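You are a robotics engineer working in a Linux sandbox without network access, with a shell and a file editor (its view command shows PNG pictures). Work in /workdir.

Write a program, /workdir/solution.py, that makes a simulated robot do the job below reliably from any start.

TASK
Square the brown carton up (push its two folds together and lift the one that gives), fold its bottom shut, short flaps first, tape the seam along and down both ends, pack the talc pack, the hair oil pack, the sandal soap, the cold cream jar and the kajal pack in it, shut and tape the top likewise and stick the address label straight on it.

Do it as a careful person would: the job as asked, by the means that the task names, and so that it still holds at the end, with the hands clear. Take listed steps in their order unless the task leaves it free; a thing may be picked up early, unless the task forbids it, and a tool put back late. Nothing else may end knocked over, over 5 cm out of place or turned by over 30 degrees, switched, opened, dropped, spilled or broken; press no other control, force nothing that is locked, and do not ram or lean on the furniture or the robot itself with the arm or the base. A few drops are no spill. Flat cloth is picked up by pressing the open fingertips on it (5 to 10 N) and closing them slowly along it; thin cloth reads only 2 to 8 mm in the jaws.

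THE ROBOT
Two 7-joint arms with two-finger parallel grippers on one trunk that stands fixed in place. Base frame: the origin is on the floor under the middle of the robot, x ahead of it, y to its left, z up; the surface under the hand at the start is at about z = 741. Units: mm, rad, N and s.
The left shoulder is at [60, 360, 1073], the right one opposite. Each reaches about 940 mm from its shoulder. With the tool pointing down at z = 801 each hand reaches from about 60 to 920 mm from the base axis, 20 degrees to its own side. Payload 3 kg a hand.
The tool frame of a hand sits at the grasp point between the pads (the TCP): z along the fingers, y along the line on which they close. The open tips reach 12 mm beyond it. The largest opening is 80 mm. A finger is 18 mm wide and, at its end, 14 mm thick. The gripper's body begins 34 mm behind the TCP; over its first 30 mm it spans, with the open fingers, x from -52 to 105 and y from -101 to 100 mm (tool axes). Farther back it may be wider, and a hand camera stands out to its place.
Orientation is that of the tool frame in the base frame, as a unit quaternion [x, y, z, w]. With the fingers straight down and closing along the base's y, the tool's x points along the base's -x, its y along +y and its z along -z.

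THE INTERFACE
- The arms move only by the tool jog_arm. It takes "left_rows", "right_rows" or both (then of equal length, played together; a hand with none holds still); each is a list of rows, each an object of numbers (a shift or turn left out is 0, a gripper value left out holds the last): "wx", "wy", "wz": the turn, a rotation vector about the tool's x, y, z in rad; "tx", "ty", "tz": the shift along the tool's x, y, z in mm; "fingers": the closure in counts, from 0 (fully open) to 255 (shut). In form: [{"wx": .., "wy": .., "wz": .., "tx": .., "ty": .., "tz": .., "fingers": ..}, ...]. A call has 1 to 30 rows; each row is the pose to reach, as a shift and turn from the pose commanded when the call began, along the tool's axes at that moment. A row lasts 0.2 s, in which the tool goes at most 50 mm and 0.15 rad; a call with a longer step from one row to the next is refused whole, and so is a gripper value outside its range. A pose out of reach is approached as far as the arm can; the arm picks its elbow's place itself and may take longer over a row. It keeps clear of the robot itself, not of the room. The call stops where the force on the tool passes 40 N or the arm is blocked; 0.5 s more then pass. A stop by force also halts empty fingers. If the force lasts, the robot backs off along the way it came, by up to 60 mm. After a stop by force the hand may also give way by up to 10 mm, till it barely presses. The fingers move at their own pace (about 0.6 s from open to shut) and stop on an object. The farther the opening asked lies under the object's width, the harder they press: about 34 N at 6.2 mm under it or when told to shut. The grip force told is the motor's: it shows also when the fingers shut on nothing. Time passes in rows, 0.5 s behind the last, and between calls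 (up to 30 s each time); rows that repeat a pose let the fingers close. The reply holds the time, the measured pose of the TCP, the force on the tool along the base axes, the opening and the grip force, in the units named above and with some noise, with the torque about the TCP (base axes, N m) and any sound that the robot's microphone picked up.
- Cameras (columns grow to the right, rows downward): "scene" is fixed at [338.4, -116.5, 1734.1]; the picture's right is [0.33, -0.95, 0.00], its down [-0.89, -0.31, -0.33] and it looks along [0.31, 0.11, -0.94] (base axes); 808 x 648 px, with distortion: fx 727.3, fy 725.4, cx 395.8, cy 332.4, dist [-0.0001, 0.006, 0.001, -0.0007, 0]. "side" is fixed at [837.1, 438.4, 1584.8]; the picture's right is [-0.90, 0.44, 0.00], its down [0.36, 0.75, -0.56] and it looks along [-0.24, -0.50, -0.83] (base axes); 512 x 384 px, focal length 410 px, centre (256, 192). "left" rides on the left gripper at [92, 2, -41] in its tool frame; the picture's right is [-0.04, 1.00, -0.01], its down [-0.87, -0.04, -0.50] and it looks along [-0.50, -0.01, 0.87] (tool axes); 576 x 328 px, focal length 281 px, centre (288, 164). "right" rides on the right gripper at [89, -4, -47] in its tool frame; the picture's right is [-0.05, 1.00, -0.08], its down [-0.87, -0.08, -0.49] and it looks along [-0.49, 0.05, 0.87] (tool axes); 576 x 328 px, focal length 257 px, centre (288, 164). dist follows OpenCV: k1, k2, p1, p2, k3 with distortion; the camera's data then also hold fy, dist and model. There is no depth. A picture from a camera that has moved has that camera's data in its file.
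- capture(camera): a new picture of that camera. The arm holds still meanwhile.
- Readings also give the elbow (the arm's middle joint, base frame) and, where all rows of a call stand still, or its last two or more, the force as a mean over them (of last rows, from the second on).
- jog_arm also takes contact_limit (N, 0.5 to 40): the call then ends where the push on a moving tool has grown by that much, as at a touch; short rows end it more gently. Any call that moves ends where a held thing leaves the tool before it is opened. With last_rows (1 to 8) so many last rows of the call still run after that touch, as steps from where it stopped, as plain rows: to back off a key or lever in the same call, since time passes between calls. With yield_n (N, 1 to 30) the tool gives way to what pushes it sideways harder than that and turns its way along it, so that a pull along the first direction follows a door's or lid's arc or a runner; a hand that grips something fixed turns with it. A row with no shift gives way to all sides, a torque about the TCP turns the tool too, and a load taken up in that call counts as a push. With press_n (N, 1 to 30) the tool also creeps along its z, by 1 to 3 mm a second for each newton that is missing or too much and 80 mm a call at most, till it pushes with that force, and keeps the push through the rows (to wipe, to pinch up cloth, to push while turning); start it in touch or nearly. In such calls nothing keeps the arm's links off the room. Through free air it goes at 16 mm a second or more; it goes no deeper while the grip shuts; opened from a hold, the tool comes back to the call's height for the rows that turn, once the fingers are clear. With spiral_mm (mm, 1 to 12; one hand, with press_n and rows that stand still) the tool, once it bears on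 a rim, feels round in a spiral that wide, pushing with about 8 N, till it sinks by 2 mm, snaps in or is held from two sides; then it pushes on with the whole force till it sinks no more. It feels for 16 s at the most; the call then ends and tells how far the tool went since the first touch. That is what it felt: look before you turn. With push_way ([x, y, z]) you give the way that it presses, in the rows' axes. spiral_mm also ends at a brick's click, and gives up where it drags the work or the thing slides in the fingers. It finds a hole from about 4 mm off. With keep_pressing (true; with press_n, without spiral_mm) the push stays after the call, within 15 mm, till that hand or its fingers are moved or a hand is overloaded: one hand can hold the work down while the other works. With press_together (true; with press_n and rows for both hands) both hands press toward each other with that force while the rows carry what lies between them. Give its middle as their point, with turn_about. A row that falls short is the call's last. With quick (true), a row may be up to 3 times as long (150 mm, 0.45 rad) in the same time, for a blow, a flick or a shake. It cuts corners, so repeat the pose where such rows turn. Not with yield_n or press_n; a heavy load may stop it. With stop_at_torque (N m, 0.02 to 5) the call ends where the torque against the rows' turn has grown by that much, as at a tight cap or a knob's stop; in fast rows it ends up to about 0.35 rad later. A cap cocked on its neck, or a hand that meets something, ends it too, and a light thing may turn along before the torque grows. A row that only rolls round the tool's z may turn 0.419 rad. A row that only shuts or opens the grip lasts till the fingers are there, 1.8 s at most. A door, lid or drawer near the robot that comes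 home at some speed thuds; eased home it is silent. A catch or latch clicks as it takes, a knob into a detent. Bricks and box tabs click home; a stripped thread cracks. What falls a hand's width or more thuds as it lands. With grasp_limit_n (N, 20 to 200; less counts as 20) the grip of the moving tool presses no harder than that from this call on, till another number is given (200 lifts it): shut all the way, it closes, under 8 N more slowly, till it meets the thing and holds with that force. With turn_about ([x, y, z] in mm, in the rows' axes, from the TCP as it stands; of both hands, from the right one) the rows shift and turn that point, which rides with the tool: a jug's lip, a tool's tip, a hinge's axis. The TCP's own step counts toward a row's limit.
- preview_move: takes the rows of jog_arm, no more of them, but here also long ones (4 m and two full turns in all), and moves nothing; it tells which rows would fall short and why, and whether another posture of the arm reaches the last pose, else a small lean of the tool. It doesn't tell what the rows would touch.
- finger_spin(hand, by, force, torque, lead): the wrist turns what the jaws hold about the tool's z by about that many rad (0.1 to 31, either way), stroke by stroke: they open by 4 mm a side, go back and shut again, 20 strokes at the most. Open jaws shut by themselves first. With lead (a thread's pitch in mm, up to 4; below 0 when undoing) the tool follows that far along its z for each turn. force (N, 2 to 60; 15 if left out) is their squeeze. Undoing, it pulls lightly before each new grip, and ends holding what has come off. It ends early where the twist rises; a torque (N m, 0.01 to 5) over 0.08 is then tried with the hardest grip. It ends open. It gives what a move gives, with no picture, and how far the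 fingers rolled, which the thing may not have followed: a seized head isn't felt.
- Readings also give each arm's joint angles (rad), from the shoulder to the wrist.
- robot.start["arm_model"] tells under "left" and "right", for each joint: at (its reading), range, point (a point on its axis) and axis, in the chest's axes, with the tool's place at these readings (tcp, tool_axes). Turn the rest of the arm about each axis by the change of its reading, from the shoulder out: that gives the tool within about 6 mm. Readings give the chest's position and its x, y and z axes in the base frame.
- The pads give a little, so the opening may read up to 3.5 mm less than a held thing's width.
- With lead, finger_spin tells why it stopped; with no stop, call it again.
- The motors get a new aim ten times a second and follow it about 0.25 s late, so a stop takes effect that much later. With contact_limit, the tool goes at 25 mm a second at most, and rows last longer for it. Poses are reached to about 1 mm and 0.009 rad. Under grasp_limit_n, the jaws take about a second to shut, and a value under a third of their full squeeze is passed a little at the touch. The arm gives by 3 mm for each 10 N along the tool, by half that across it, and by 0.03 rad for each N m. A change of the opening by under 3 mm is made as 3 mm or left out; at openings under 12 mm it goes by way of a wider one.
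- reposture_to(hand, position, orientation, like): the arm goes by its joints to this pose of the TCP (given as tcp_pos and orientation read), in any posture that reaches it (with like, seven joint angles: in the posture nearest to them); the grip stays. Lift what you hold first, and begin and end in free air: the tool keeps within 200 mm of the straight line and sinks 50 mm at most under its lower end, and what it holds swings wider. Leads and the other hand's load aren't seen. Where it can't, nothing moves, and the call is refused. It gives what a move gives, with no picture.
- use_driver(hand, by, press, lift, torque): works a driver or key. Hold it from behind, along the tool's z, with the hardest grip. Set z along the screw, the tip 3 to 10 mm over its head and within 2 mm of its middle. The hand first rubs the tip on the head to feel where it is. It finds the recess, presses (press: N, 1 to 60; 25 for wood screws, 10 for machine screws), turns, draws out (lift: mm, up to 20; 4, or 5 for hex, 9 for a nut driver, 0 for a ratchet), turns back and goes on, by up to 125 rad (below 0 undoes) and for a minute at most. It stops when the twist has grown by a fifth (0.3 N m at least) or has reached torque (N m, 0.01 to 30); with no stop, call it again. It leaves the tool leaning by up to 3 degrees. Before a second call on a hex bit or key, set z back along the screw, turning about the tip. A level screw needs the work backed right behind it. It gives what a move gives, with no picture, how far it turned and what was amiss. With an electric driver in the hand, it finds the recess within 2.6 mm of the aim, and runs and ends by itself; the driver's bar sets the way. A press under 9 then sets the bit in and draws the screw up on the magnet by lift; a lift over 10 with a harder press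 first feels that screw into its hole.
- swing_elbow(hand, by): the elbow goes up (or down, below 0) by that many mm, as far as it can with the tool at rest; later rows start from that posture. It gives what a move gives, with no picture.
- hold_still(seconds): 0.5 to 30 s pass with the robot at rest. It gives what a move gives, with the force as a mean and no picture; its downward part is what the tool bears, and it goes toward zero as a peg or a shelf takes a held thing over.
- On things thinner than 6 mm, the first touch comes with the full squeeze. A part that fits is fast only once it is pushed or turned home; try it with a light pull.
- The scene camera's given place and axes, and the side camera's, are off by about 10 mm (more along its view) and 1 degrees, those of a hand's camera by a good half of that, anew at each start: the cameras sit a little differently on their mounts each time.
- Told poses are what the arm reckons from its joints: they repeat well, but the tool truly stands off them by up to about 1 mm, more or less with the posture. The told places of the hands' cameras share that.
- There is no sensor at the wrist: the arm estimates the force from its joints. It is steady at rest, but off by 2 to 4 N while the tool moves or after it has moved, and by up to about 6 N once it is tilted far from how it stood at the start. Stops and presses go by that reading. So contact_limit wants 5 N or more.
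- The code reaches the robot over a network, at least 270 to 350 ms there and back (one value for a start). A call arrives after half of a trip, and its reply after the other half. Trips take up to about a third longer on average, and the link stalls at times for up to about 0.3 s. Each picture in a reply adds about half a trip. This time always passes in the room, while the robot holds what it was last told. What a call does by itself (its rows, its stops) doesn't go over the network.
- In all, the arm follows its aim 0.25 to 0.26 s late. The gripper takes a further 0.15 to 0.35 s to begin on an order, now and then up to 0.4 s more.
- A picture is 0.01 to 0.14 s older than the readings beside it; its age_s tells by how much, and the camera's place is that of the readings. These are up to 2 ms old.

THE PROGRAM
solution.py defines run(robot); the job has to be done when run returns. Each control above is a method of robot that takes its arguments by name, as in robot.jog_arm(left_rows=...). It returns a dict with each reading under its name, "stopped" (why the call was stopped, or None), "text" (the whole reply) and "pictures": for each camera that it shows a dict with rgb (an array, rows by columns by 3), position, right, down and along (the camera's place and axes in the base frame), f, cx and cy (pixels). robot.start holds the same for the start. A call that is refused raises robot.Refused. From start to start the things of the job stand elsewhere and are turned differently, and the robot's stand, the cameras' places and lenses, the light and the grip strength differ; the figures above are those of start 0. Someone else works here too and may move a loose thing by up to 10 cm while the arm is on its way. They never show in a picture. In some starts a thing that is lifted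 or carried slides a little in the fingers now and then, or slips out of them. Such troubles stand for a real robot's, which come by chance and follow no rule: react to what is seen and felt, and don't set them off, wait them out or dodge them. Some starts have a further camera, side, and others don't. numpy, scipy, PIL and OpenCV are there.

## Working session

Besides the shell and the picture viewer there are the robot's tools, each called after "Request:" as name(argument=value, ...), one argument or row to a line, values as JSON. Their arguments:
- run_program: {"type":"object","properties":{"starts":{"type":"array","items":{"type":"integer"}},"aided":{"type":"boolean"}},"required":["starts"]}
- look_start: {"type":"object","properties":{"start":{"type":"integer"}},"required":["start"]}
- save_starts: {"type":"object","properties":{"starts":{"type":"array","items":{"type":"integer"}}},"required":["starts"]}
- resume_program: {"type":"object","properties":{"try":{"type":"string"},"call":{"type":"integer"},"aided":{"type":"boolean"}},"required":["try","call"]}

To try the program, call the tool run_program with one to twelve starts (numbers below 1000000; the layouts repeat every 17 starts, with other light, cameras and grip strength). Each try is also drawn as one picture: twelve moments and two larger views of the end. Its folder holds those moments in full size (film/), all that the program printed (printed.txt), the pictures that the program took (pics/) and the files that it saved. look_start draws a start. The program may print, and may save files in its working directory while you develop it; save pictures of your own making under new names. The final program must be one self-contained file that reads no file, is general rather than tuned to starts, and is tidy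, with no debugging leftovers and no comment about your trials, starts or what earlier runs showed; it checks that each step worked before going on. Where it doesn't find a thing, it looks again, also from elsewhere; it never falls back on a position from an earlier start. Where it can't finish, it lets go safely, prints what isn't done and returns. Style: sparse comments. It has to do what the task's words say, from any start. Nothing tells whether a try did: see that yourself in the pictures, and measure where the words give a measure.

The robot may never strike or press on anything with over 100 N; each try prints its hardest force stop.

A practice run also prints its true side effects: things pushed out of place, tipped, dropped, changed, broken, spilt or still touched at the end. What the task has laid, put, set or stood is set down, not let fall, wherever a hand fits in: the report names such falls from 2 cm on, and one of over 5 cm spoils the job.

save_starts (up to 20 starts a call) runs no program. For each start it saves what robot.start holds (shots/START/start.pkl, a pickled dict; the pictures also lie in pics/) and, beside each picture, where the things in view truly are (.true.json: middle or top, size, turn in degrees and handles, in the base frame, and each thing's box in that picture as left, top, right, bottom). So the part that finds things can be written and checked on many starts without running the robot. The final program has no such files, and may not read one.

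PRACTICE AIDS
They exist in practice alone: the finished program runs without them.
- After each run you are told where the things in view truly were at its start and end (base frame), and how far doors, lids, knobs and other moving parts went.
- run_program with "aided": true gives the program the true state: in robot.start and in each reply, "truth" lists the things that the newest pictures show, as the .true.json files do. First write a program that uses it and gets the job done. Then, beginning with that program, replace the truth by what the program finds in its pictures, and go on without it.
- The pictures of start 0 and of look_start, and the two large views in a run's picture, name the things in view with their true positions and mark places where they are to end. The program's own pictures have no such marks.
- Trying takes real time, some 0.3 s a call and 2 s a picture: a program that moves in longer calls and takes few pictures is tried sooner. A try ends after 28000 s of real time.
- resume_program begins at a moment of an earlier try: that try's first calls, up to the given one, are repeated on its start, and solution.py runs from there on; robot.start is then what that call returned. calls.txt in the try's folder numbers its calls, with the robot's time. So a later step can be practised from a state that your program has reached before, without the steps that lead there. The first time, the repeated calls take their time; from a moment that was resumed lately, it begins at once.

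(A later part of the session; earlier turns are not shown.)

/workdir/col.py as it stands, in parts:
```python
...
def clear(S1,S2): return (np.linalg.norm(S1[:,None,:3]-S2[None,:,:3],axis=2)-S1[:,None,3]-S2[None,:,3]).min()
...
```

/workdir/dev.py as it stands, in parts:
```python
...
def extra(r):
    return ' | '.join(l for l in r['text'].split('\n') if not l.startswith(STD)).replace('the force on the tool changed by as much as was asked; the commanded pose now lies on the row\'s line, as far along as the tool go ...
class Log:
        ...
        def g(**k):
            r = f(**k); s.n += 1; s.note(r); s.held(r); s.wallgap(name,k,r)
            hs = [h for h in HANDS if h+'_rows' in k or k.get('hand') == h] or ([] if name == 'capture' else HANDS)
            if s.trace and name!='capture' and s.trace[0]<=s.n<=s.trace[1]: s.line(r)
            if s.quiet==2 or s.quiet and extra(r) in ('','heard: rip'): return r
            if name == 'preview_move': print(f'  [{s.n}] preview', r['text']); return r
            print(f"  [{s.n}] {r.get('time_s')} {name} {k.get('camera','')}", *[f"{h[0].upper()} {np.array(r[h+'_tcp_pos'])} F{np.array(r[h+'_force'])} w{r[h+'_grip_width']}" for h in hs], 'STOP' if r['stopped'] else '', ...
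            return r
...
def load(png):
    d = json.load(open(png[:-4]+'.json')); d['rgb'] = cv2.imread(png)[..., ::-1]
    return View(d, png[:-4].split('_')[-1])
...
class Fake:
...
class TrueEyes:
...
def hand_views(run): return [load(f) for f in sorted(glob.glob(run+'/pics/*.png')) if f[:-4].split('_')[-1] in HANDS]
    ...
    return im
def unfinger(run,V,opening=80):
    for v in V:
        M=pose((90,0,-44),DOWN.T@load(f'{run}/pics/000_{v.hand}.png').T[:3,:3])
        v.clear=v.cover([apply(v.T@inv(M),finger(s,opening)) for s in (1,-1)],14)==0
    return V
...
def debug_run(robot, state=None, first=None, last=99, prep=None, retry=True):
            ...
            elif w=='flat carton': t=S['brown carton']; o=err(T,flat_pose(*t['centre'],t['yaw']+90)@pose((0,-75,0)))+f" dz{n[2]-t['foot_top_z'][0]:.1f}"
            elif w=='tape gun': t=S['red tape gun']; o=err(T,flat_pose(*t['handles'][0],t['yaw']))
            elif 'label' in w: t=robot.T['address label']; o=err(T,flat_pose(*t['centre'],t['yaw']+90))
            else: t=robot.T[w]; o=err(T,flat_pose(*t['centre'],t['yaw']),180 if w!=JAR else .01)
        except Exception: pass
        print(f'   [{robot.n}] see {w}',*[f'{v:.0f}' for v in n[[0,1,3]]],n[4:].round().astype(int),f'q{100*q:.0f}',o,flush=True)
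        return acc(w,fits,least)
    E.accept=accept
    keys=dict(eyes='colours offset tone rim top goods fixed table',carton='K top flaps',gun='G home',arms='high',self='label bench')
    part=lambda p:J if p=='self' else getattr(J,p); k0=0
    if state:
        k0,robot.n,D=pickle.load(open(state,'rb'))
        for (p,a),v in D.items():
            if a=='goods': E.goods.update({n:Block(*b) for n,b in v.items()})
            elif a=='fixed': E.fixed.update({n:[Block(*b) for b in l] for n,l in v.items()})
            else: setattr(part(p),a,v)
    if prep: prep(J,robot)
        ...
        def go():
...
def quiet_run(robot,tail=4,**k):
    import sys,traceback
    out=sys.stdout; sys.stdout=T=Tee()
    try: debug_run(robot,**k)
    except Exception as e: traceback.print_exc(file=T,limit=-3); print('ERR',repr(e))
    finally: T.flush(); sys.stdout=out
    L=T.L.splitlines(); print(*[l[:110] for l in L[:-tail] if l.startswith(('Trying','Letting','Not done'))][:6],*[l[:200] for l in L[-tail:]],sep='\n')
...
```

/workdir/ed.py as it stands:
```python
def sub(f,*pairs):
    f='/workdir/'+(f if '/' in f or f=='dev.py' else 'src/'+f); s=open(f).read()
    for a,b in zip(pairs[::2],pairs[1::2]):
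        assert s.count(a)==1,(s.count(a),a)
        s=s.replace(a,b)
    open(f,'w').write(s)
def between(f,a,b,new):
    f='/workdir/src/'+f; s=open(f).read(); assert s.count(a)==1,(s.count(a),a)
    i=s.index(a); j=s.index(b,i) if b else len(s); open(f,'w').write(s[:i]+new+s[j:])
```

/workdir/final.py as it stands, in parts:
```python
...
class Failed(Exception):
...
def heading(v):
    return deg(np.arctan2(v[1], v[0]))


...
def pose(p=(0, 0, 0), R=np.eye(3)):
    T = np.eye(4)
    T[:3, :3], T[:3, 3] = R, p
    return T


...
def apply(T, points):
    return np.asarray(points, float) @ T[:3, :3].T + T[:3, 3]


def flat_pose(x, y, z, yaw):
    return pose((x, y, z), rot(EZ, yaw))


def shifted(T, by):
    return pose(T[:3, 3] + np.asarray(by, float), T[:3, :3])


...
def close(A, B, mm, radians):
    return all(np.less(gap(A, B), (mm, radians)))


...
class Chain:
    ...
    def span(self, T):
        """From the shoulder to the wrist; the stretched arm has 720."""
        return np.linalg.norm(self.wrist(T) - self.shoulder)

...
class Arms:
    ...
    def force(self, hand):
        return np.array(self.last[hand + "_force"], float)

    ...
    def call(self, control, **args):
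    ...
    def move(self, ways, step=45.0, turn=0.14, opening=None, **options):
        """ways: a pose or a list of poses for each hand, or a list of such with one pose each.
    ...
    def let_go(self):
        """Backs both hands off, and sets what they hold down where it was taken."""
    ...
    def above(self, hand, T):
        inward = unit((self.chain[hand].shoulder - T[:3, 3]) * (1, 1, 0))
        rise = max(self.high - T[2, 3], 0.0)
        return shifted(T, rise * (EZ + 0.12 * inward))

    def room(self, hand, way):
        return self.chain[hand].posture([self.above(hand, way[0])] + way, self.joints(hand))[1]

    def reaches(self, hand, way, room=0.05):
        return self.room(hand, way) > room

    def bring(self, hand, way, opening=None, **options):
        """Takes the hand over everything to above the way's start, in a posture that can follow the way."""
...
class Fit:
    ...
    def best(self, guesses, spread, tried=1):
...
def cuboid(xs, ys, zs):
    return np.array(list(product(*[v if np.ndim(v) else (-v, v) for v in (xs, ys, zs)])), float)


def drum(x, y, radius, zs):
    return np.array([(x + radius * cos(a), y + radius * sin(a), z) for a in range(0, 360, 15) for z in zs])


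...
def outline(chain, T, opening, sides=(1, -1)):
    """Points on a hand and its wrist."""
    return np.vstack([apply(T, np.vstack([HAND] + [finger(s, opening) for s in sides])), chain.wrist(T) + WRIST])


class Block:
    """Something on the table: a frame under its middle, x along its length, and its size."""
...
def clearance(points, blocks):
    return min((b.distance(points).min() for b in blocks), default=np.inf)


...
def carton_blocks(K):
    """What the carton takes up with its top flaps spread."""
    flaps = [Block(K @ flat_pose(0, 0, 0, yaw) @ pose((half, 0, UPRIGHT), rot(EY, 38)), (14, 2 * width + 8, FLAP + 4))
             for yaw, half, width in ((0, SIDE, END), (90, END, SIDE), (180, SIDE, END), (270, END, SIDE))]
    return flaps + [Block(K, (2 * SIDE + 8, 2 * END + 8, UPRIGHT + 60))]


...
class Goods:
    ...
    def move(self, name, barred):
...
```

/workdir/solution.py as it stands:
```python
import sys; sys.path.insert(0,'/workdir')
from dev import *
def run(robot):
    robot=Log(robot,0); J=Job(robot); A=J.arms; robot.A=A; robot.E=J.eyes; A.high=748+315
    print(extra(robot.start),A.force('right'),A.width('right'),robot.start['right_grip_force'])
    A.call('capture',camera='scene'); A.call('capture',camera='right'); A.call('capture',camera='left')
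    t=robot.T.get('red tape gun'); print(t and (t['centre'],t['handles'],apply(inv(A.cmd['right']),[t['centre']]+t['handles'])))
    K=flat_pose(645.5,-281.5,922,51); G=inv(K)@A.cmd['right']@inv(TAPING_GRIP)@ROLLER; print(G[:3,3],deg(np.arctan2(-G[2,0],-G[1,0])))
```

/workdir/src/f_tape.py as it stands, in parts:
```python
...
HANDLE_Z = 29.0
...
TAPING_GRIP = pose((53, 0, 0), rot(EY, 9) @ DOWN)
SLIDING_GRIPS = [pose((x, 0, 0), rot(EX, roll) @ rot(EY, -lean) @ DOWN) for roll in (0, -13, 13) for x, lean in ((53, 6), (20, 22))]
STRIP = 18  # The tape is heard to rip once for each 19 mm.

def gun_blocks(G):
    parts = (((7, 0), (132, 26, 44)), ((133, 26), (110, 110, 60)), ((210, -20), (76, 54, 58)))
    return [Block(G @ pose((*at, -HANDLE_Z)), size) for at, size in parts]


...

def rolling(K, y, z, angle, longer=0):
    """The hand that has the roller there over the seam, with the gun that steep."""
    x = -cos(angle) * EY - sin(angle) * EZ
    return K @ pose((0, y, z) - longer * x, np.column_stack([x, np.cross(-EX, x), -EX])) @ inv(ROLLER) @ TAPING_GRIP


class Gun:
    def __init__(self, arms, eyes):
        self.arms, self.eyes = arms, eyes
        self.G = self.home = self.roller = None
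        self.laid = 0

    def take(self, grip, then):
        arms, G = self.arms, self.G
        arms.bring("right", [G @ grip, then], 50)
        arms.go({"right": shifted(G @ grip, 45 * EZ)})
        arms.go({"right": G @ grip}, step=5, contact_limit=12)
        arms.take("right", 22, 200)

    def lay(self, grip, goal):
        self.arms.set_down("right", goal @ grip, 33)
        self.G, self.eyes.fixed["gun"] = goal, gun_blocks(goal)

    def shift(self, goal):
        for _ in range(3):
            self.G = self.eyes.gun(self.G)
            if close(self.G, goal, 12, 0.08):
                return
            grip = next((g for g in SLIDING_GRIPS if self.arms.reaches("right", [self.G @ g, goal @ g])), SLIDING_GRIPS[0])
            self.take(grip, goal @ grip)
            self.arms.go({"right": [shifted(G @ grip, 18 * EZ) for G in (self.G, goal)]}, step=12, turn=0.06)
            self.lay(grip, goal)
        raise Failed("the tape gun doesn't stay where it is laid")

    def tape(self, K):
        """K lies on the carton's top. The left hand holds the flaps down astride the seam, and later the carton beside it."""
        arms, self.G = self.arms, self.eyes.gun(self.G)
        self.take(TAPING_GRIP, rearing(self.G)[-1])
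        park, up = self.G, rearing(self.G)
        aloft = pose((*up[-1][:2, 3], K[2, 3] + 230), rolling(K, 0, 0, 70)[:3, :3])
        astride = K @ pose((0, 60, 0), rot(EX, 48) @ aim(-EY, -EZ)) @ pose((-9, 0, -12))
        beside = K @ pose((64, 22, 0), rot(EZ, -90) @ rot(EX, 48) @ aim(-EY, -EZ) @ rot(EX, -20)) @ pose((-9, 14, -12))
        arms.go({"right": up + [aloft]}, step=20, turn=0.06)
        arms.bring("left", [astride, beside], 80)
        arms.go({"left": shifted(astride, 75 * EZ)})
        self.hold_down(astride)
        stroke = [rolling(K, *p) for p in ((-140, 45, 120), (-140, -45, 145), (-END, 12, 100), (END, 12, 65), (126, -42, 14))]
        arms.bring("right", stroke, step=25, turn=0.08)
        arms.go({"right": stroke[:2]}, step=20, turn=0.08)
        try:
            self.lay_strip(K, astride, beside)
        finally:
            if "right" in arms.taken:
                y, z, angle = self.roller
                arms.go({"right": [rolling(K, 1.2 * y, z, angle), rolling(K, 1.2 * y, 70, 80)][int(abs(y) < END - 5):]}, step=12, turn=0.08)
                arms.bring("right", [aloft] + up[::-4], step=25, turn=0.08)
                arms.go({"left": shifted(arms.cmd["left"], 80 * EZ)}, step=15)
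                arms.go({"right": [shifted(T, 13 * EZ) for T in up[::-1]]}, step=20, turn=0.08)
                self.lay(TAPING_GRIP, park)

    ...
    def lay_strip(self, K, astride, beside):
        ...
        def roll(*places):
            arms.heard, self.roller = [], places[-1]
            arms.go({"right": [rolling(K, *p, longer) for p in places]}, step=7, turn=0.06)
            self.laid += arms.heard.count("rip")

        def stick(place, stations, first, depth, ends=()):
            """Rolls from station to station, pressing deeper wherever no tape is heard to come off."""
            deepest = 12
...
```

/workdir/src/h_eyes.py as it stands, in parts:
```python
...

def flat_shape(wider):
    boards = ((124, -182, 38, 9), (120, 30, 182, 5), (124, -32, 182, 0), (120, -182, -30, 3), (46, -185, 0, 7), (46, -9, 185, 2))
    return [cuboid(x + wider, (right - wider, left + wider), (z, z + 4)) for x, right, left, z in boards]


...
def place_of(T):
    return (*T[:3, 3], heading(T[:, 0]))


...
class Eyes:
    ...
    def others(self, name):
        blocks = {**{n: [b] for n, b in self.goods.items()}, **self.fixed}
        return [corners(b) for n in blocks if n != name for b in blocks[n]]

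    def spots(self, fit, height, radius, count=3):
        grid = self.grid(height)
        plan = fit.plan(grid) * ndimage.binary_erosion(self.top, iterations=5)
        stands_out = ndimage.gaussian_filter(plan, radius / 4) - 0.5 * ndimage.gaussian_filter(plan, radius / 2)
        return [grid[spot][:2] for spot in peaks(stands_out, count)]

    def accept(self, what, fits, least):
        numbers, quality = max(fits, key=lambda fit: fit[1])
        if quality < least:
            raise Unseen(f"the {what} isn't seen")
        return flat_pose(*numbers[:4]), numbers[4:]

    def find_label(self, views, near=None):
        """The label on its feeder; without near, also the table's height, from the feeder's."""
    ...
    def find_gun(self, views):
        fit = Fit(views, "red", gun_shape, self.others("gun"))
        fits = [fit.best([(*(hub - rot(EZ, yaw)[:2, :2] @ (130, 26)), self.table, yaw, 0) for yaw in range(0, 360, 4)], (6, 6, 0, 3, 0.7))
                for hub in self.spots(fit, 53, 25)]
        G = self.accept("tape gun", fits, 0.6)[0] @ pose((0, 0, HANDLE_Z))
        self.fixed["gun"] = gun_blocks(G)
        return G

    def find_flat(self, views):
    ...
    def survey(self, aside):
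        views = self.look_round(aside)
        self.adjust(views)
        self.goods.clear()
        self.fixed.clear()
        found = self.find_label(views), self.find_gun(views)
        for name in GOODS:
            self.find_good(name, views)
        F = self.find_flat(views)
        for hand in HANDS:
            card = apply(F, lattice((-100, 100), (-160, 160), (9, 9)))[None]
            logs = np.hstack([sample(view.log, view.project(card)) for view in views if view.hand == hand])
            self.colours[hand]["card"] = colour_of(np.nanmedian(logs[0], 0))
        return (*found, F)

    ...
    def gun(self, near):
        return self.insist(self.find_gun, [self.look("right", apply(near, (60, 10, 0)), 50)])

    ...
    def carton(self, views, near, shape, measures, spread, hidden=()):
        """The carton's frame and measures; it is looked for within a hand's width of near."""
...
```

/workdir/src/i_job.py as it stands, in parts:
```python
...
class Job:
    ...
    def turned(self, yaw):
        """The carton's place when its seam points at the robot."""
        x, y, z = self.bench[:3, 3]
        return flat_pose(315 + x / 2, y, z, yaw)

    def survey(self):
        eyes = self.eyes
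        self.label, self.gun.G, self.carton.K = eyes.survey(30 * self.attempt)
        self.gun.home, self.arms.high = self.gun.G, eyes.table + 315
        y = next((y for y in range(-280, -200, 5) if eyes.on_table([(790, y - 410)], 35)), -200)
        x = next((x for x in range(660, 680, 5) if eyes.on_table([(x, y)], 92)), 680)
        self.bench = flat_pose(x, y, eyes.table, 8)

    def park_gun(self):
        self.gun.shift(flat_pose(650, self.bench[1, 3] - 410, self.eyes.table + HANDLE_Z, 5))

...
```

View /workdir/v/a.png

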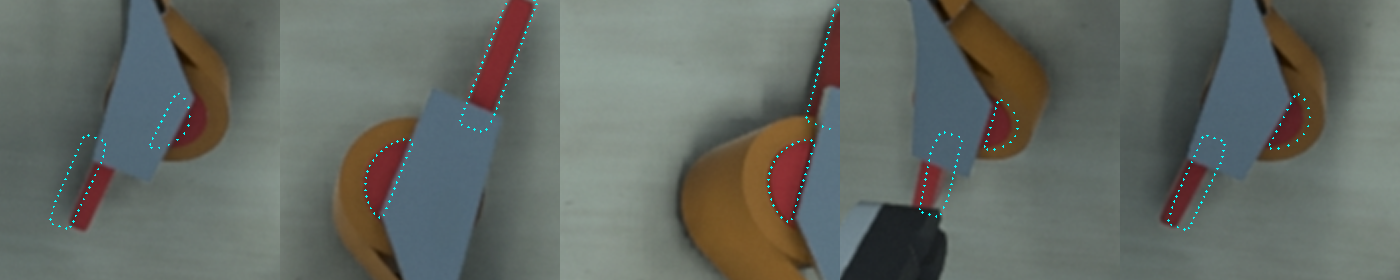

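```bash
cd /workdir
grep -v '^$' src/g_goods.py; grep -n "^def \|^    def \|^class " src/a_base.py src/a_kin.py | cut -d: -f3- | tr '\n' ' '
```

```text
# ---------------------------------------------------------------- the goods
BEDS = {TALC: ((8, -36, 58), -20), OIL: ((8, 33, 62), 18), SOAP: ((8, 5, 47), 0), JAR: ((10, 6, 66), 2), KAJAL: ((8, -53, 74), -22)}
PACKING = [(22, 0)]
SHIFTING = [(0, 0), (16, 0), (32, 0), (44, 0), (0, 13), (0, -13), (24, 13), (24, -13)]
FARTHEST = 880.0
def hold_on(size, yaw, lean, roll=0):
    """The tool in a thing's frame, closing across it and leaning back from the camera's side."""
    height = max(size[2] - 2 - 6 * bool(roll), 17.0 + (size[1] / 2 + 22) * abs(sin(roll)))
    ahead = max(lean - 22, 0) / 2 * (size[0] > 1.2 * size[1])
    return flat_pose(0, 0, 0, yaw) @ pose((ahead, 0, height), rot(EX, roll) @ rot(EY, -lean) @ aim(-EZ, EX))
class Planner:
    """Finds how a hand gets at a good among the other loose and the fixed things."""
    def __init__(self, arms, on_table, loose, fixed):
        self.arms, self.on_table, self.loose, self.fixed = arms, on_table, loose, fixed
        self.later = self
    def foresee(self, carton):
        """Plans with the carton as it will stand, and returns room round the goods that it would shut off."""
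        self.later, room = Planner(self.arms, self.on_table, self.loose, {**self.fixed, "carton": carton}), []
        for name, thing in self.loose.items():
            alone = Planner(self.arms, self.on_table, {name: thing}, self.later.fixed)
            beyond = np.linalg.norm((thing.T[:3, 3] - self.arms.chain["left"].shoulder)[:2]) > 872 and thing.T[1, 3] < 70
            if beyond and not alone.holds(name, thing.T, HANDS, SHIFTING, 9):
                room.append(Block(pose(thing.T[:3, 3] - 80 * EY), (120, 200, 100)))
        return room
    def others(self, name):
        return [b for n, b in self.loose.items() if n != name] + sum(self.fixed.values(), [])
    def holds(self, name, T, hands, slants, slack=0.0):
        """The hands and holds that reach the thing within slack of T and keep clear of all else, the easiest first."""
        size, others, found = self.loose[name].size, [b.grown(slack) for b in self.others(name)], []
        for hand, (lean, roll), yaw in product(hands, slants, range(0, 360, 20 if name == JAR else 180)):
            chain, tool = self.arms.chain[hand], T @ hold_on(size, yaw, lean, roll)
            if chain.span(tool) < 702 - 1.5 * slack:
                room = clearance(outline(chain, tool, size[1] + 16), others)
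                if room >= 3:
                    cost = max(chain.span(tool), 620) / 10 + lean / 10 + abs(roll) / 3 - min(room, 15)
                    found.append((cost, hand, (yaw, lean, roll)))
        return [f[1:] for f in sorted(found)]
    def packing_hold(self, name, T, slack=0.0):
        holds = (hold_on(self.loose[name].size, *how) for _, how in self.holds(name, T, ["right"], PACKING, slack))
        return next((hold for hold in holds if self.arms.reaches("right", [T @ hold], 0.05 + slack / 60)), None)
    def spots(self, name, barred, apart):
        """Free places for the thing, the nearest first."""
        thing, others = self.loose[name], self.others(name)
        places = sorted(product(range(520, 880, 20), range(-100, 400, 20)), key=lambda p: np.hypot(*(p - thing.T[:2, 3])))
        for (x, y), yaw in product(places, (0,) if name == JAR else (25, 0, 45, -25, -60)):
            spot = Block(flat_pose(x, y, thing.T[2, 3], yaw), thing.size)
            points = spot.footprint()
            if (points[:, 0].max() < FARTHEST and self.on_table(points) and clearance(points, barred) > 12
                    and clearance(points, others) > apart):
                yield spot.T
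    def shift(self, name, barred):
        """A hand, its holds and a place; unless it only has to leave the barred room, one that it can be packed from."""
        thing, others = self.loose[name], self.others(name)
        holds = [(hand, hold_on(thing.size, *how), hold_on(thing.size, *how[:2]))
                 for hand, how in self.holds(name, thing.T, HANDS, SHIFTING)[:8]]
        holds = [h for h in holds if self.arms.reaches(h[0], [thing.T @ h[1]])]
        for choosy, apart in product((True, False) if barred else (True,), (30, 12) if holds else ()):
            for spot in self.spots(name, barred, apart):
                if choosy and self.later.packing_hold(name, spot, 5) is None:
                    continue
                turns = [spot @ flat_pose(0, 0, 0, yaw) for yaw in range(0, 360, 30 if name == JAR else 180)]
                for (hand, hold, down), T in product(holds, sorted(turns, key=lambda T: gap(T, thing.T)[1])):
                    chain = self.arms.chain[hand]
                    if (chain.span(T @ down) < 685 and clearance(outline(chain, T @ down, thing.size[1] + 16), others) > 7
                            and gap(T, thing.T)[1] < 2.6 and self.arms.reaches(hand, [thing.T @ hold, T @ down])):
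                        return hand, hold, down, T
        return None
    def touches(self, name):
        """Hands, poses and openings that put one pad's edge on the thing's top; a bare fingertip's edge has no grip."""
        thing, found = self.loose[name], []
        for roll, yaw, side, lean, within in product((14, 21, 28), range(0, 360, 15), (1, -1), (0, 10, -10, 20, -20), (24, 17, 11)):
            opening = min(40.0, (thing.size[2] - 4) / sin(roll) - 18)
            edge = min(thing.size[:2] / 2 / (np.abs(rot(EZ, yaw * (name != JAR))[:2, 0]) + 1e-6))
            hold = (flat_pose(0, 0, thing.size[2], yaw) @ pose((edge - within, 0, 0), rot(EY, roll) @ aim(-EZ, side * EY))
                    @ pose(R=rot(EY, lean)) @ pose((8 * np.sign(lean), side * opening / 2, -12)))
            for hand, chain in self.arms.chain.items():
                if chain.span(thing.T @ hold) < 704:
                    rest = outline(chain, thing.T @ hold, opening, [side])
                    room = min(clearance(rest, self.others(name) + [thing]), rest[:, 2].min() - thing.T[2, 3])
                    if room > 3:
                        found.append((roll / 4 + lean ** 2 / 40 - within / 2 - min(room, 8), yaw, hand, hold, opening))
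        return [f[1:] for f in sorted(found, key=lambda f: f[0])]
    def draw(self, name):
        """A touch, and a place that it draws the thing to and where that can be gripped."""
        thing, others, touches = self.loose[name], self.others(name), self.touches(name)
        least, far = min(clearance(thing.footprint(), others), 9) - 1, max(thing.footprint()[:, 0].max(), FARTHEST)
        for grips in ((["right"], PACKING), (HANDS, SHIFTING[:3]), (HANDS, SHIFTING)):
            for distance, course in product(range(20, 170, 15), range(0, 360, 15)):
                way = [shifted(thing.T, d * rot(EZ, course)[:, 0]) for d in np.linspace(0, distance, 6)]
                swept = [Block(T, thing.size).footprint() for T in way]
                if (swept[-1][:, 0].max() > far or clearance(np.vstack(swept), others) < least
                        or not self.on_table(way[-1][None, :3, 3]) or not self.holds(name, way[-1], *grips, 9)):
                    continue
                for yaw, hand, hold, opening in touches:
                    if (abs(wrap(heading(thing.T[:, 0]) + yaw - course)) < 50
                            and all(clearance(outline(self.arms.chain[hand], T @ hold, opening), others) > 3 for T in way)
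                            and self.arms.reaches(hand, [way[0] @ hold, way[-1] @ hold])):
                        return hand, hold, opening, way[-1]
        return None
class Goods:
    def __init__(self, arms, eyes):
        self.arms, self.eyes, self.loose = arms, eyes, eyes.goods
        self.plan = Planner(arms, eyes.on_table, eyes.goods, eyes.fixed)
    def hover(self, name, hand, hold, then, opening):
        """Looks at the thing from just before that hold; False if it isn't where it was."""
        arms, was = self.arms, self.loose[name]
        arms.rest(HANDS[hand == "left"])
        before = was.T @ pose((0, 0, 60)) @ hold @ pose((0, 0, -60))
        def approach():
            arms.bring(hand, [before, was.T @ hold] + then, opening)
            arms.go({hand: before})
        approach()
        if not close(was.T, self.eyes.good(name, hand).T, 8, 0.15):
            return False
        if gap(arms.cmd[hand], before)[0] > 1:
            arms.rest(HANDS[hand == "left"])
            approach()
        return True
    def pick(self, name, hand, hold, then):
        arms = self.arms
        if not self.hover(name, hand, hold, then, self.loose[name].size[1] + 16):
            return False
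        thing = self.loose[name]
        arms.go({hand: shifted(thing.T @ hold, 45 * EZ)}, step=25)
        arms.go({hand: thing.T @ hold}, step=5, contact_limit=8)
        arms.take(hand, thing.size[1], 20)
        arms.go({hand: shifted(thing.T @ hold, 12 * EZ)}, step=3)
        return True
    def shift(self, name, hand, hold, down, spot):
        arms = self.arms
        if self.pick(name, hand, hold, [spot @ down]):
            thing = self.loose[name]
            for height in range(12, 220, 14):
                way = [shifted(blend(thing.T, spot, s), height * EZ) for s in np.linspace(0, 1, 16)]
                swept = [outline(arms.chain[hand], T @ H, thing.size[1]) for T in way for H in (hold, down)]
                if clearance(np.vstack(swept + [Block(T, thing.size).footprint() for T in way]), self.plan.others(name)) > 10:
                    break
            arms.go({hand: [way[0] @ hold, way[-1] @ down]}, step=20, turn=0.09)
            arms.set_down(hand, spot @ down)
            self.loose[name] = Block(spot, thing.size)
    def draw(self, name, hand, hold, opening, spot):
        arms = self.arms
        if self.hover(name, hand, hold, [spot @ hold], opening):
            thing = self.loose[name]
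            arms.go({hand: shifted(thing.T @ hold, 30 * EZ)}, step=20)
            if arms.move({hand: shifted(thing.T @ hold, -7 * EZ)}, step=2, contact_limit=5):
                arms.move({hand: shifted(arms.cmd[hand], spot[:3, 3] - thing.T[:3, 3])}, step=5, press_n=6,
                          push_way=(-arms.cmd[hand][2, :3]).tolist())
                print('   drawn to', spot[:2, 3])  # DEBUG
            arms.go({hand: shifted(arms.cmd[hand], 60 * EZ) @ pose((0, 0, -60))}, step=20)
            self.loose[name] = Block(spot, thing.size)
            self.eyes.good(name, hand)
    def move(self, name, barred):
        plan = self.plan.shift(name, barred)
        if plan:
            self.shift(name, *plan)
        elif not self.plan.holds(name, self.loose[name].T, HANDS, SHIFTING[:1], 9):
            plan = self.plan.draw(name)
            if plan:
                self.draw(name, *plan)
        return bool(plan)
    def ease(self, name, barred):
        """One step toward having the thing where it is wanted: moves it, or else a neighbour."""
        thing = self.loose[name]
        if self.move(name, barred):
            return
        around = Block(pose(thing.T[:3, 3] - 50 * EX), (300, 230, 100))
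        for other in sorted(set(self.loose) - {name}, key=lambda n: gap(self.loose[n].T, thing.T)[0]):
            if clearance(self.loose[other].footprint(), [around]) < 0 and self.move(other, barred + [around]):
                return
        raise Beyond(f"no hand gets at the {name}")
    def make_room(self, zone, barred):
        for _ in range(14):
            inside = [n for n, b in self.loose.items() if clearance(b.footprint(), zone) < 0]
            if not inside:
                return
            self.ease(max(inside, key=lambda n: bool(self.plan.holds(n, self.loose[n].T, HANDS, SHIFTING))), zone + barred)
        raise Failed("the goods can't be moved off the place for the carton")
    def pack(self, name, carton, place, roll):
        """Lays the thing across the carton; the hand, which barely fits, rolls to reach toward an end."""
        arms = self.arms
        inside = pose(place, rot(EX, roll) @ rot(EY, -PACKING[0][0]) @ aim(-EZ, EX))
        for _ in range(10):
            if name not in self.loose:
                return
            hold = self.plan.packing_hold(name, self.loose[name].T)
            if hold is None:
                self.ease(name, [])
            elif self.pick(name, "right", hold, []):
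                thing = self.loose[name]
                arms.bring("right", [carton.K @ inside], step=22, turn=0.09)
                arms.go({"right": shifted(carton.K @ inside, 170 * EZ)}, step=22)
                held = Block(arms.cmd["right"] @ inv(hold), thing.size).grown(4)
                carton.locate([self.eyes.snap("right")], [corners(held)])
                K, goal = carton.K, carton.K @ inside
                arms.go({"right": shifted(goal, 85 * EZ)}, step=22)
                arms.move({"right": goal}, step=5, contact_limit=12)
                print('   placed', name, round(gap(arms.cmd['right'], goal)[0]), arms.force('right'))  # DEBUG
                del self.loose[name]
                arms.grip("right", arms.width("right") + 8)
                arms.go({"right": shifted(arms.cmd["right"], 14 * K[:3, :3] @ rot(EX, roll)[:, 2])}, step=4)
                arms.go({"right": shifted(arms.cmd["right"], 170 * EZ)}, step=20)
        raise Failed(f"the {name} can't be picked up")
    def widen(self, K):
        """Opens the fingers between the packs, to make a bed for the next."""
        arms = self.arms
        low = K @ pose((8, 5, 47), rot(EY, -22) @ aim(-EZ, EX))
        arms.bring("right", [low], 0)
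        arms.go({"right": shifted(low, 90 * EZ)}, step=25)
        arms.move({"right": low}, step=5, contact_limit=12)
        arms.go({"right": [arms.cmd["right"]] * 12}, opening=np.linspace(15, 68, 12))
        arms.grip("right", 55)
        arms.go({"right": shifted(low, 180 * EZ)}, step=20)
class Failed(Exception): class Unseen(Failed): class Beyond(Failed): def unit(v): def sin(angle): def cos(angle): def wrap(angle, period=360.0): def heading(v): def rot(axis, angle): def pose(p=(0, 0, 0), R=np.eye(3)): def inv(T): def apply(T, points): def flat_pose(x, y, z, yaw): def shifted(T, by): def turn_about(point, axis, angle): def aim(z, x): def rotvec(R): def gap(A, B): def close(A, B, mm, radians): def blend(A, B, s): class Chain:     def __init__(self, model, chest):     def forward(self, q):     def wrist(self, T):     def span(self, T):     def solve(self, goal, q, steps=25):     def follow(self, q, poses):     def posture(self, poses, near): 
```

```bash
cd /workdir && python3 - <<'EOF'
from ed import *
sub('src/h_eyes.py','''def flat_shape(wider):''','''def flipped_gun_shape(wider):
    hub = drum(130, -26, 36 + wider, (56,))
    return [cuboid((-60 - wider, 36), 11 + wider, (7, 32)), hub[hub[:, 1] < -40]]


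def flat_shape(wider):''',
'''        fit = Fit(views, "red", gun_shape, self.others("gun"))
        fits = [fit.best([(*(hub - rot(EZ, yaw)[:2, :2] @ (130, 26)), self.table, yaw, 0) for yaw in range(0, 360, 4)], (6, 6, 0, 3, 0.7))
                for hub in self.spots(fit, 53, 25)]
        G = self.accept("tape gun", fits, 0.6)[0] @ pose((0, 0, HANDLE_Z))
        self.fixed["gun"] = gun_blocks(G)
        return G
''','''        """Its frame, and whether it lies with its plate up."""
        def fits(shape, height, radius, marks):
            fit = Fit(views, "red", shape, self.others("gun"))
            return [fit.best([(*(spot - rot(EZ, yaw)[:2, :2] @ mark), self.table, yaw, 0) for yaw in range(0, 360, 4) for mark in marks],
                             (6, 6, 0, 3, 0.7)) for spot in self.spots(fit, height, radius)]

        found = fits(gun_shape, 53, 25, [(130, 26)])
        flipped = max(quality for _, quality in found) < 0.6
        if flipped:
            found = fits(flipped_gun_shape, 25, 14, [(-35, 0), (-12, 0), (11, 0)])
        G = self.accept("tape gun", found, 0.6)[0] @ pose((0, 0, HANDLE_Z))
        self.fixed["gun"] = gun_blocks(G)
        return G, flipped
''',
'self.find_label(views), self.find_gun(views)','self.find_label(views), self.find_gun(views)[0]')
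sub('src/f_tape.py','''STRIP = 18''','''END_GRIPS = [pose((-44, 0, -5), rot(EY, -lean) @ rot(EZ, yaw) @ DOWN) for lean in (0, -14) for yaw in (0, 180)]
HANGING = 292.0
STRIP = 18''',
'''def rolling(K''','''def lowering(G, facing):
    """Lays down a gun that hangs by its handle's end: the lean and the drag on its nose decide on which face."""
    places = ((120, 390, 0), (95, HANGING + 14, 32), (85, HANGING - 12, 32), (10, HANGING - 34, 26), (-60, HANGING - 90, 18), (-44, 16, 4))
    return [G @ pose((x, 0, z - HANDLE_Z + 24 * (z < 50)), rot(EY, -lean) @ rot(EZ, facing) @ DOWN) for x, z, lean in places]


def rolling(K''',
'self.G = self.home = self.roller = None','self.G = self.home = self.park = self.roller = None',
'''    def take(self, grip, then):''','''    def take(self, grip, then, force=200):''',
'arms.take("right", 22, 200)','arms.take("right", 22, force)',
'''        for _ in range(3):
            self.G = self.eyes.gun(self.G)
            if close(self.G, goal, 12, 0.08):
                return
            grip = next((g for g in SLIDING_GRIPS if self.arms.reaches("right", [self.G @ g, goal @ g])), SLIDING_GRIPS[0])
            self.take(grip, goal @ grip)
            self.arms.go({"right": [shifted(G @ grip, 18 * EZ) for G in (self.G, goal)]}, step=12, turn=0.06)
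            self.lay(grip, goal)
        raise Failed("the tape gun doesn't stay where it is laid")
''','''        for _ in range(6):
            self.G, flipped = self.eyes.gun(self.G)
            if close(self.G, goal, 12, 0.08) and not flipped:
                return
            grip = next((g for g in SLIDING_GRIPS if self.arms.reaches("right", [self.G @ g, goal @ g])), None)
            if flipped or grip is None or not any(close(self.G, G, 120, 0.7) for G in (self.home, self.park)):
                self.retrieve(flipped)
            else:
                self.take(grip, goal @ grip)
                self.arms.go({"right": [shifted(G @ grip, 18 * EZ) for G in (self.G, goal)]}, step=12, turn=0.06)
                self.lay(grip, goal)
        raise Failed("the tape gun doesn't stay where it is laid")

    def retrieve(self, flipped):
        """Takes a fallen gun lightly by its handle's end, so that it hangs and can be laid down any way round."""
        arms, G, park = self.arms, self.G, self.park
        for grip in END_GRIPS:
            hand = outline(arms.chain["right"], G @ grip, 50)
            if clearance(hand, self.eyes.fixed["carton"]) > 10 and hand[:, 1].min() > park[1, 3] - 140 and arms.reaches("right", [G @ grip]):
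                break
        else:
            return self.drag(flipped)
        down = lowering(park, 180 * (flipped != (grip[0, 0] > 0)))
        over = 200 * (G[1, 3] > park[1, 3] + 300)
        turning = [pose((660 - over / 3, park[1, 3] + 110, down[0][2, 3] + over), R) for R in (G[:3, :3] @ END_GRIPS[int(grip[0, 0] > 0)][:3, :3], down[0][:3, :3])]
        self.take(grip, turning[0], 20)
        arms.go({"right": [arms.above("right", G @ grip), turning[0]]}, step=12, turn=0.06)
        arms.bring("right", turning[1:] + down, step=20, turn=0.08)
        arms.go({"right": down}, step=10, turn=0.05)
        self.lay(inv(park) @ shifted(down[-1], -13 * EZ), park)

    def drag(self, flipped):
        """Draws it into the open with the fingertips on its head."""
        arms, G = self.arms, self.G
        head = apply(G, (130, -20 if flipped else 26, 57 - HANDLE_Z))
        out = (head - arms.chain["right"].shoulder) * (1, 1, 0)
        lean = np.clip((np.linalg.norm(out) - 815) / 3.5, 0, 20)
        touch = flat_pose(*head, heading(out)) @ pose((-30, 0, 0), rot(EY, -lean) @ DOWN) @ pose((0, 0, -12))
        dx, dy, _ = self.park[:3, 3] + (50, 75, 0) - apply(G, (60, 0, 0))
        way = [np.array([min(dx, 0) / 4, dy, 0]), np.array([dx, dy, 0])]
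        arms.bring("right", [touch] + [shifted(touch, by) for by in way], 0)
        arms.go({"right": shifted(touch, 16 * EZ)}, step=25)
        arms.move({"right": shifted(touch, -14 * EZ)}, step=3, contact_limit=5)
        arms.move({"right": [arms.cmd["right"]] * 7 + [shifted(arms.cmd["right"], by) for by in way]}, step=6, press_n=10)
        self.G = shifted(G, way[-1])
''',
'arms, self.G = self.arms, self.eyes.gun(self.G)\n        self.take(TAPING_GRIP','arms = self.arms\n        self.shift(self.park)\n        self.take(TAPING_GRIP',
'''            arms.go({"right": [rolling(K, *p, longer) for p in places]}, step=7, turn=0.06)
            self.laid += arms.heard.count("rip")
''','''            try:
                arms.go({"right": [rolling(K, *p, longer) for p in places]}, step=7, turn=0.06)
            finally:
                self.laid += arms.heard.count("rip")
''')
sub('src/i_job.py','''        self.bench = flat_pose(x, y, eyes.table, 8)
''','''        self.bench, self.gun.park = flat_pose(x, y, eyes.table, 8), flat_pose(650, y - 410, eyes.table + HANDLE_Z, 5)
''','self.gun.shift(flat_pose(650, self.bench[1, 3] - 410, self.eyes.table + HANDLE_Z, 5))','self.gun.shift(self.gun.park)')
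sub('dev.py',"gun='G home'","gun='G home park'",'''def unfinger(''','''def offline_job(J,run):
    """Gives the job what the survey of an earlier (unaided) run saw."""
    f=run+'/survey.pkl'; E=J.eyes
    if not os.path.exists(f):
        E.look_round=lambda aside=0: unfinger(run,hand_views(run)[2:13]); J.survey(); del E.look_round
        pickle.dump(({a:getattr(E,a) for a in 'colours offset tone rim top table'.split()},{n:(b.T,b.size) for n,b in E.goods.items()},
                     {n:[(b.T,b.size) for b in l] for n,l in E.fixed.items()},J.label,J.bench,J.gun.home,J.gun.park,J.carton.K),open(f,'wb'))
    D,g,fx,J.label,J.bench,J.gun.home,J.gun.park,J.carton.K=pickle.load(open(f,'rb')); E.__dict__.update(D)
    E.goods.update({n:Block(*b) for n,b in g.items()}); E.fixed.update({n:[Block(*b) for b in l] for n,l in fx.items()})
    J.gun.G=J.gun.park; E.fixed['gun']=gun_blocks(J.gun.G); J.arms.high=E.table+315
def unfinger(''')
EOF
sed -n '62,75p' src/e_carton.py; sed -n '81,83p' dev.py
cat > exp/retr.py <<'EOF'
import sys; sys.path.insert(0,'/workdir')
from dev import *
for s,ks in ((414,(257,276,289,292,311,327)),(407,(604,607))):
    run=f'/workdir/runs/104_start{s}'; J=Job(Fake()); offline_job(J,run); E=J.eyes; E.fixed['carton']=[Block(J.turned(52),(166,236,100))]
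    for k in ks:
        W=unfinger(run,[load(f'{run}/pics/{k}_right.png')])
        for v in W: v.T=v.T@E.offset[v.hand]; v.log=v.log-E.tone[v.hand]
        acc=E.accept; E.accept=lambda w,f,l:(print(' q',[round(float(x[1]),2) for x in f],end=' '),acc(w,f,l))[1]
        try: G,fl=E.find_gun(W); print(s,k,np.array(place_of(G)),fl)
        except Failed as e: print(e)
        E.accept=acc
A=J.arms
for f in (0,180): print(f,A.room('right',lowering(J.gun.park,f)),[round(A.chain['right'].span(T)) for T in lowering(J.gun.park,f)])
for over in (0,200): print([round(A.room('right',[flat_pose(660-over/3,-580,E.table+390+over,y)@pose(R=DOWN)]),2) for y in range(0,360,45)])
EOF
python3 exp/retr.py
```

```text
    def see(self, hands=HANDS, camera=EZ):
        self.locate(self.views(hands, camera))

    def locate(self, views, hidden=()):
        self.K, measures = self.eyes.carton(views, self.K, standing_shape, (self.top, 0, *self.flaps), (0, 1.5, 12, 12, 12, 12), hidden)
        self.flaps = measures[2:]
        self.eyes.fixed["carton"] = carton_blocks(self.K)

    def square(self, goal):
        """Pushes the folds together, lifts the right one and leans the walls past square, so that they stay up."""
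        arms, F = self.arms, self.K

        def left(F, y, z, lean):
            return F @ pose((0, y, z), rot(EX, -lean) @ aim(-EZ, EY)) @ pose((9, 0, -12))
class Fake:
    Refused=ValueError
    def __init__(s,i): s.start=pickle.load(open(f'/workdir/shots/{i}/start.pkl','rb'))Traceback (most recent call last):
  File "/workdir/exp/retr.py", line 4, in <module>
    run=f'/workdir/runs/104_start{s}'; J=Job(Fake()); offline_job(J,run); E=J.eyes; E.fixed['carton']=[Block(J.turned(52),(166,236,100))]
                                             ~~~~^^
TypeError: Fake.__init__() missing 1 required positional argument: 'i'
```

```bash
cd /workdir && sed -i 's/Fake())/Fake(s%17))/' exp/retr.py && python3 exp/retr.py
```

```text
 q [0.81, 0.37, 0.16] 414 257 [ 954.8 -707.6  777.6  164.8] True
 q [0.78, 0.47, 0.19] 414 276 [ 954.6 -726.2  777.6  162.5] True
 q [0.37, 0.58, 0.0] the tape gun isn't seen
 q [0.81, 0.33, 0.17] 414 292 [ 952.9 -734.1  777.6  161.6] True
 q [0.85, 0.47, 0.19] 414 311 [ 950.7 -754.3  777.6  159.4] True
 q [0.8, 0.36, 0.16] 414 327 [ 949.9 -761.7  777.6  158.2] True
 q [0.92, 0.3, 0.0] 407 604 [ 895.7 -422.   768.9 -172.3] False
 q [0.94, 0.06, 0.0] 407 607 [ 895.5 -422.4  768.9 -172.4] False
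0 -9.0 [739, 595, 583, 534, 494, 548]
180 -9.0 [739, 595, 583, 534, 494, 548]
[np.float64(0.8), np.float64(0.8), np.float64(0.8), np.float64(0.75), np.float64(0.21), 0, np.float64(0.67), np.float64(0.8)]
[np.float64(0.64), np.float64(0.64), np.float64(0.64), np.float64(0.64), np.float64(0.1), 0, np.float64(0.64), np.float64(0.64)]
```

```bash
cd /workdir && python3 - <<'EOF'
from ed import *
between('src/f_tape.py','def lowering(','def rolling(K','''def end_grip(facing, lean=0, x=-44, height=24):
    return pose((x, 0, height - HANDLE_Z), rot(EY, -lean) @ rot(EZ, facing) @ DOWN)


''')
between('src/f_tape.py','''        for grip in END_GRIPS:''','''    def drag(self''','''        for lean, facing in product((0, -14), (0, 180)):
            grip = end_grip(facing, lean)
            hand = outline(arms.chain["right"], G @ grip, 50)
            if clearance(hand, self.eyes.fixed["carton"]) > 0 and hand[:, 1].min() > park[1, 3] - 140 and arms.reaches("right", [G @ grip]):
                break
        else:
            return self.drag(flipped)
        height = 390 if G[1, 3] < park[1, 3] + 300 else 590
        down = [park @ end_grip(facing + 180 * flipped, *place) for place in LOWERING]
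        hanging, turned = (pose((620, park[1, 3] + 110, self.eyes.table + height), T[:3, :3]) for T in (G @ end_grip(facing), down[0]))
        self.take(grip, hanging, 20)
        arms.go({"right": [arms.above("right", G @ grip), hanging]}, step=12, turn=0.06)
        arms.bring("right", [turned] + down, step=20, turn=0.08)
        arms.go({"right": down}, step=10, turn=0.05)
        self.lay(end_grip(facing + 180 * flipped, height=HANDLE_Z), park)

''')
sub('src/f_tape.py','''END_GRIPS = [pose((-44, 0, -5), rot(EY, -lean) @ rot(EZ, yaw) @ DOWN) for lean in (0, -14) for yaw in (0, 180)]
HANGING = 292.0
''','''LOWERING = ((10, 40, 380), (32, 95, 306), (32, 85, 280), (26, 10, 258), (18, -60, 202), (4, -44, 50))
''')
sub('src/h_eyes.py','self.accept("tape gun", found, 0.6)','self.accept("tape gun", found, 0.65 if flipped else 0.6)')
EOF
grep -n "def rolling\|def drag" src/f_tape.py; cat > exp/retry_gun.py <<'EOF'
import sys; sys.path.insert(0,'/workdir')
from dev import *
S,STEP,LAID=414,5,4
def prep(J,robot):
    offline_job(J,f'/workdir/runs/104_start{S}'); C=J.carton; C.K=J.turned(51); C.top=INVERTED if STEP==5 else UPRIGHT; C.flaps=np.array([50,87,50,87.])
    J.eyes.fixed['carton']=carton_blocks(C.K); J.gun.laid=LAID; tape=J.tape
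    if STEP>5: J.eyes.goods.clear()
    def again(): J.attempt+=1; tape()
    J.tape=again; A=J.arms; go=A.go; ret=J.gun.retrieve
    def film(w,**k):
        go(w,**k)
        if 'right' in A.taken: A.call('capture',camera='scene'); t=robot.T.get('red tape gun'); print('  ',A.cmd['right'][:3,3],A.force('right'),A.last['right_ft_torque'],A.last['right_grip_force'],t and (t['centre'],t['handles']))
    def r(f):
        A.go=film
        try: ret(f)
        finally: A.go=go
    J.gun.retrieve=r
def run(robot): quiet_run(robot,45,prep=prep,first=STEP,last=STEP)
EOF
cp exp/retry_gun.py solution.py
```

```text
37:def rolling(K, y, z, angle, longer=0):
92:    def drag(self, flipped):Traceback (most recent call last):
  File "<stdin>", line 2, in <module>
  File "/workdir/ed.py", line 8, in between
    f='/workdir/src/'+f; s=open(f).read(); assert s.count(a)==1,(s.count(a),a)
                           ~~~~^^^
FileNotFoundError: [Errno 2] No such file or directory: '/workdir/src/src/f_tape.py'
```

Request:
resume_program(
  try="104_start414",
  call=213,
  aided=true,
)

```text
start 414: the program ran to its end; ended at 592 s after 42 calls; force stops 0; side effects: none; picture: runs/107_start414/film.png
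truly, at the start (base frame, mm): brown carton middle [712.0, -253.0, 750.0], turned -102.0 degrees; talc pack middle [635.0, -51.0, 763.0], turned 162.0 degrees; brown carton inside top [671.0, -244.0, 826.0], turned -102.0 degrees; hair oil pack middle [575.0, 127.0, 766.0], turned 88.0 degrees; sandal soap middle [745.0, 47.0, 761.0], turned -21.0 degrees; cold cream jar middle [652.0, 172.0, 766.0], turned -170.0 degrees; kajal pack middle [853.0, -47.0, 758.0], turned 43.0 degrees; address label middle [857.0, 103.0, 823.0], turned -79.0 degrees; brown carton back bottom flap middle [597.0, -382.0, 759.0], turned to 0.0 degrees (shut 90.0, open 0.0); brown carton right bottom flap middle [594.0, -417.0, 752.0], turned to -0.0 degrees (shut 90.0, open 0.0); brown carton front bottom flap middle [628.0, -235.0, 750.0], turned to 0.0 degrees (shut 90.0, open 0.0); brown carton left bottom flap middle [639.0, -202.0, 756.0], turned to 0.0 degrees (shut 90.0, open 0.0); brown carton back wall middle [682.0, -400.0, 759.0], turned to 178.0 degrees (shut 90.0, open 0.0); brown carton right wall middle [675.0, -434.0, 752.0], turned to 2.0 degrees (shut 90.0, open 0.0); label feeder middle [883.0, 108.0, 785.0], turned -79.0 degrees; brown carton left wall middle [719.0, -218.0, 756.0], turned to 2.0 degrees (shut 90.0, open 0.0)
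truly, at the end (base frame, mm): brown carton middle [512.0, -277.0, 872.0], turned -50.0 degrees; talc pack middle [600.0, 260.0, 763.0], turned -155.0 degrees; brown carton inside top [571.0, -228.0, 914.0], turned -50.0 degrees; hair oil pack middle [575.0, 127.0, 766.0], turned 88.0 degrees; sandal soap middle [745.0, 47.0, 761.0], turned -21.0 degrees; cold cream jar middle [652.0, 172.0, 766.0], turned -170.0 degrees; kajal pack middle [640.0, 0.0, 758.0], turned 0.0 degrees; address label middle [857.0, 103.0, 823.0], turned -79.0 degrees; brown carton front bottom flap middle [541.0, -253.0, 920.0], turned to 89.8 degrees (shut 90.0, open 0.0); brown carton right bottom flap middle [618.0, -285.0, 916.0], turned to 89.7 degrees (shut 90.0, open 0.0); brown carton right wall middle [643.0, -314.0, 872.0], turned to 89.7 degrees (shut 90.0, open 0.0); brown carton front top flap middle [512.0, -277.0, 785.0], turned to -0.5 degrees (shut 90.0, open 0.0); brown carton back bottom flap middle [601.0, -204.0, 920.0], turned to 89.7 degrees (shut 90.0, open 0.0); brown carton left bottom flap middle [524.0, -172.0, 916.0], turned to 89.7 degrees (shut 90.0, open 0.0); brown carton right top flap middle [642.0, -314.0, 789.0], turned to 0.7 degrees (shut 90.0, open 0.0); brown carton left wall middle [500.0, -142.0, 872.0], turned to 89.7 degrees (shut 90.0, open 0.0)
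truly, parts that move: brown carton back bottom flap turns from 90 (shut) to 0 (open) degrees: 0 at the start, 0 to 90.3 on the way, 89.7 at the end; brown carton right bottom flap turns from 90 (shut) to 0 (open) degrees: -0 at the start, -0 to 90 on the way, 89.7 at the end; brown carton front bottom flap turns from 90 (shut) to 0 (open) degrees: 0 at the start, 0 to 90.3 on the way, 89.8 at the end; brown carton left bottom flap turns from 90 (shut) to 0 (open) degrees: 0 at the start, 0 to 89.7 on the way, 89.7 at the end; brown carton back wall turns from 90 (shut) to 0 (open) degrees: 178 at the start, 90.1 to 178 on the way, 90.3 at the end; brown carton right wall turns from 90 (shut) to 0 (open) degrees: 2 at the start, 2 to 89.9 on the way, 89.7 at the end; brown carton left wall turns from 90 (shut) to 0 (open) degrees: 2 at the start, 2 to 89.9 on the way, 89.7 at the end; brown carton front top flap turns from 90 (shut) to 0 (open) degrees: 0.5 at the start, -0.5 to 0.5 on the way, -0.5 at the end
== 5 tape the bottom [0] 505s real 0
   [2] see tape gun 986 -443 24 [0] q0 
   [33] see tape gun 1109 -514 148 [0] q92 
   !! lution:8 job:70 job:31 tape:67 lution:15 tape:82 tape:101 arms:159
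Trying to tape the bottom: the right hand can't reach [ 952. -463.  817.].
== 5 tape the bottom [33] 571s real 37
   [35] see tape gun 1108 -514 147 [0] q91 e(1.4 -2.4 1.4)
   !! lution:8 job:70 job:31 tape:67 lution:15 tape:82 tape:101 arms:159
Trying to tape the bottom: the right hand can't reach [ 951. -462.  817.].
== 5 tape the bottom [36] 579s real 42
   [38] see tape gun 1108 -515 147 [0] q91 e(1.4 -1.7 1.2)
   !! lution:8 job:70 job:31 tape:67 lution:15 tape:82 tape:101 arms:159
Trying to tape the bottom: the right hand can't reach [ 951. -462.  817.].
== 5 tape the bottom [39] 586s real 46
   [41] see tape gun 1108 -514 147 [0] q91 e(1.6 -2.0 1.3)
   !! lution:8 job:70 job:31 tape:67 lution:15 tape:82 tape:101 arms:159
Trying to tape the bottom: the right hand can't reach [ 950. -462.  817.].
Not done: tape the bottom.
END 591.9 50
```

```bash
cd /workdir && python3 - <<'EOF'
from ed import *
between('f_tape.py','def lowering(','def rolling(K','''def end_grip(facing, lean=0, x=-44, height=24):
    return pose((x, 0, height - HANDLE_Z), rot(EY, -lean) @ rot(EZ, facing) @ DOWN)


''')
between('f_tape.py','''        for grip in END_GRIPS:''','''    def drag(self''','''        for lean, facing in product((0, -14), (0, 180)):
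            grip = end_grip(facing, lean)
            hand = outline(arms.chain["right"], G @ grip, 50)
            if clearance(hand, self.eyes.fixed["carton"]) > 0 and hand[:, 1].min() > park[1, 3] - 140 and arms.reaches("right", [G @ grip]):
                break
        else:
            return self.drag(flipped)
        height = 390 if G[1, 3] < park[1, 3] + 300 else 590
        down = [park @ end_grip(facing + 180 * flipped, *place) for place in LOWERING]
        hanging, turned = (pose((620, park[1, 3] + 110, self.eyes.table + height), T[:3, :3]) for T in (G @ end_grip(facing), down[0]))
        self.take(grip, hanging, 20)
        arms.go({"right": [arms.above("right", G @ grip), hanging]}, step=12, turn=0.06)
        arms.bring("right", [turned] + down, step=20, turn=0.08)
        arms.go({"right": down}, step=10, turn=0.05)
        self.lay(end_grip(facing + 180 * flipped, height=HANDLE_Z), park)

''')
sub('src/f_tape.py','''END_GRIPS = [pose((-44, 0, -5), rot(EY, -lean) @ rot(EZ, yaw) @ DOWN) for lean in (0, -14) for yaw in (0, 180)]
HANGING = 292.0
''','''LOWERING = ((10, 40, 380), (32, 95, 306), (32, 85, 280), (26, 10, 258), (18, -60, 202), (4, -44, 50))
''')
sub('src/h_eyes.py','self.accept("tape gun", found, 0.6)','self.accept("tape gun", found, 0.65 if flipped else 0.6)')
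sub('exp/retry_gun.py','    J.gun.retrieve=r\n','    J.gun.retrieve=r; print(extra(robot.start)); A.let_go()\n')
EOF
grep -c "def rolling\|def drag\|def end_grip" src/f_tape.py && cp exp/retry_gun.py solution.py
```

```text
3
```

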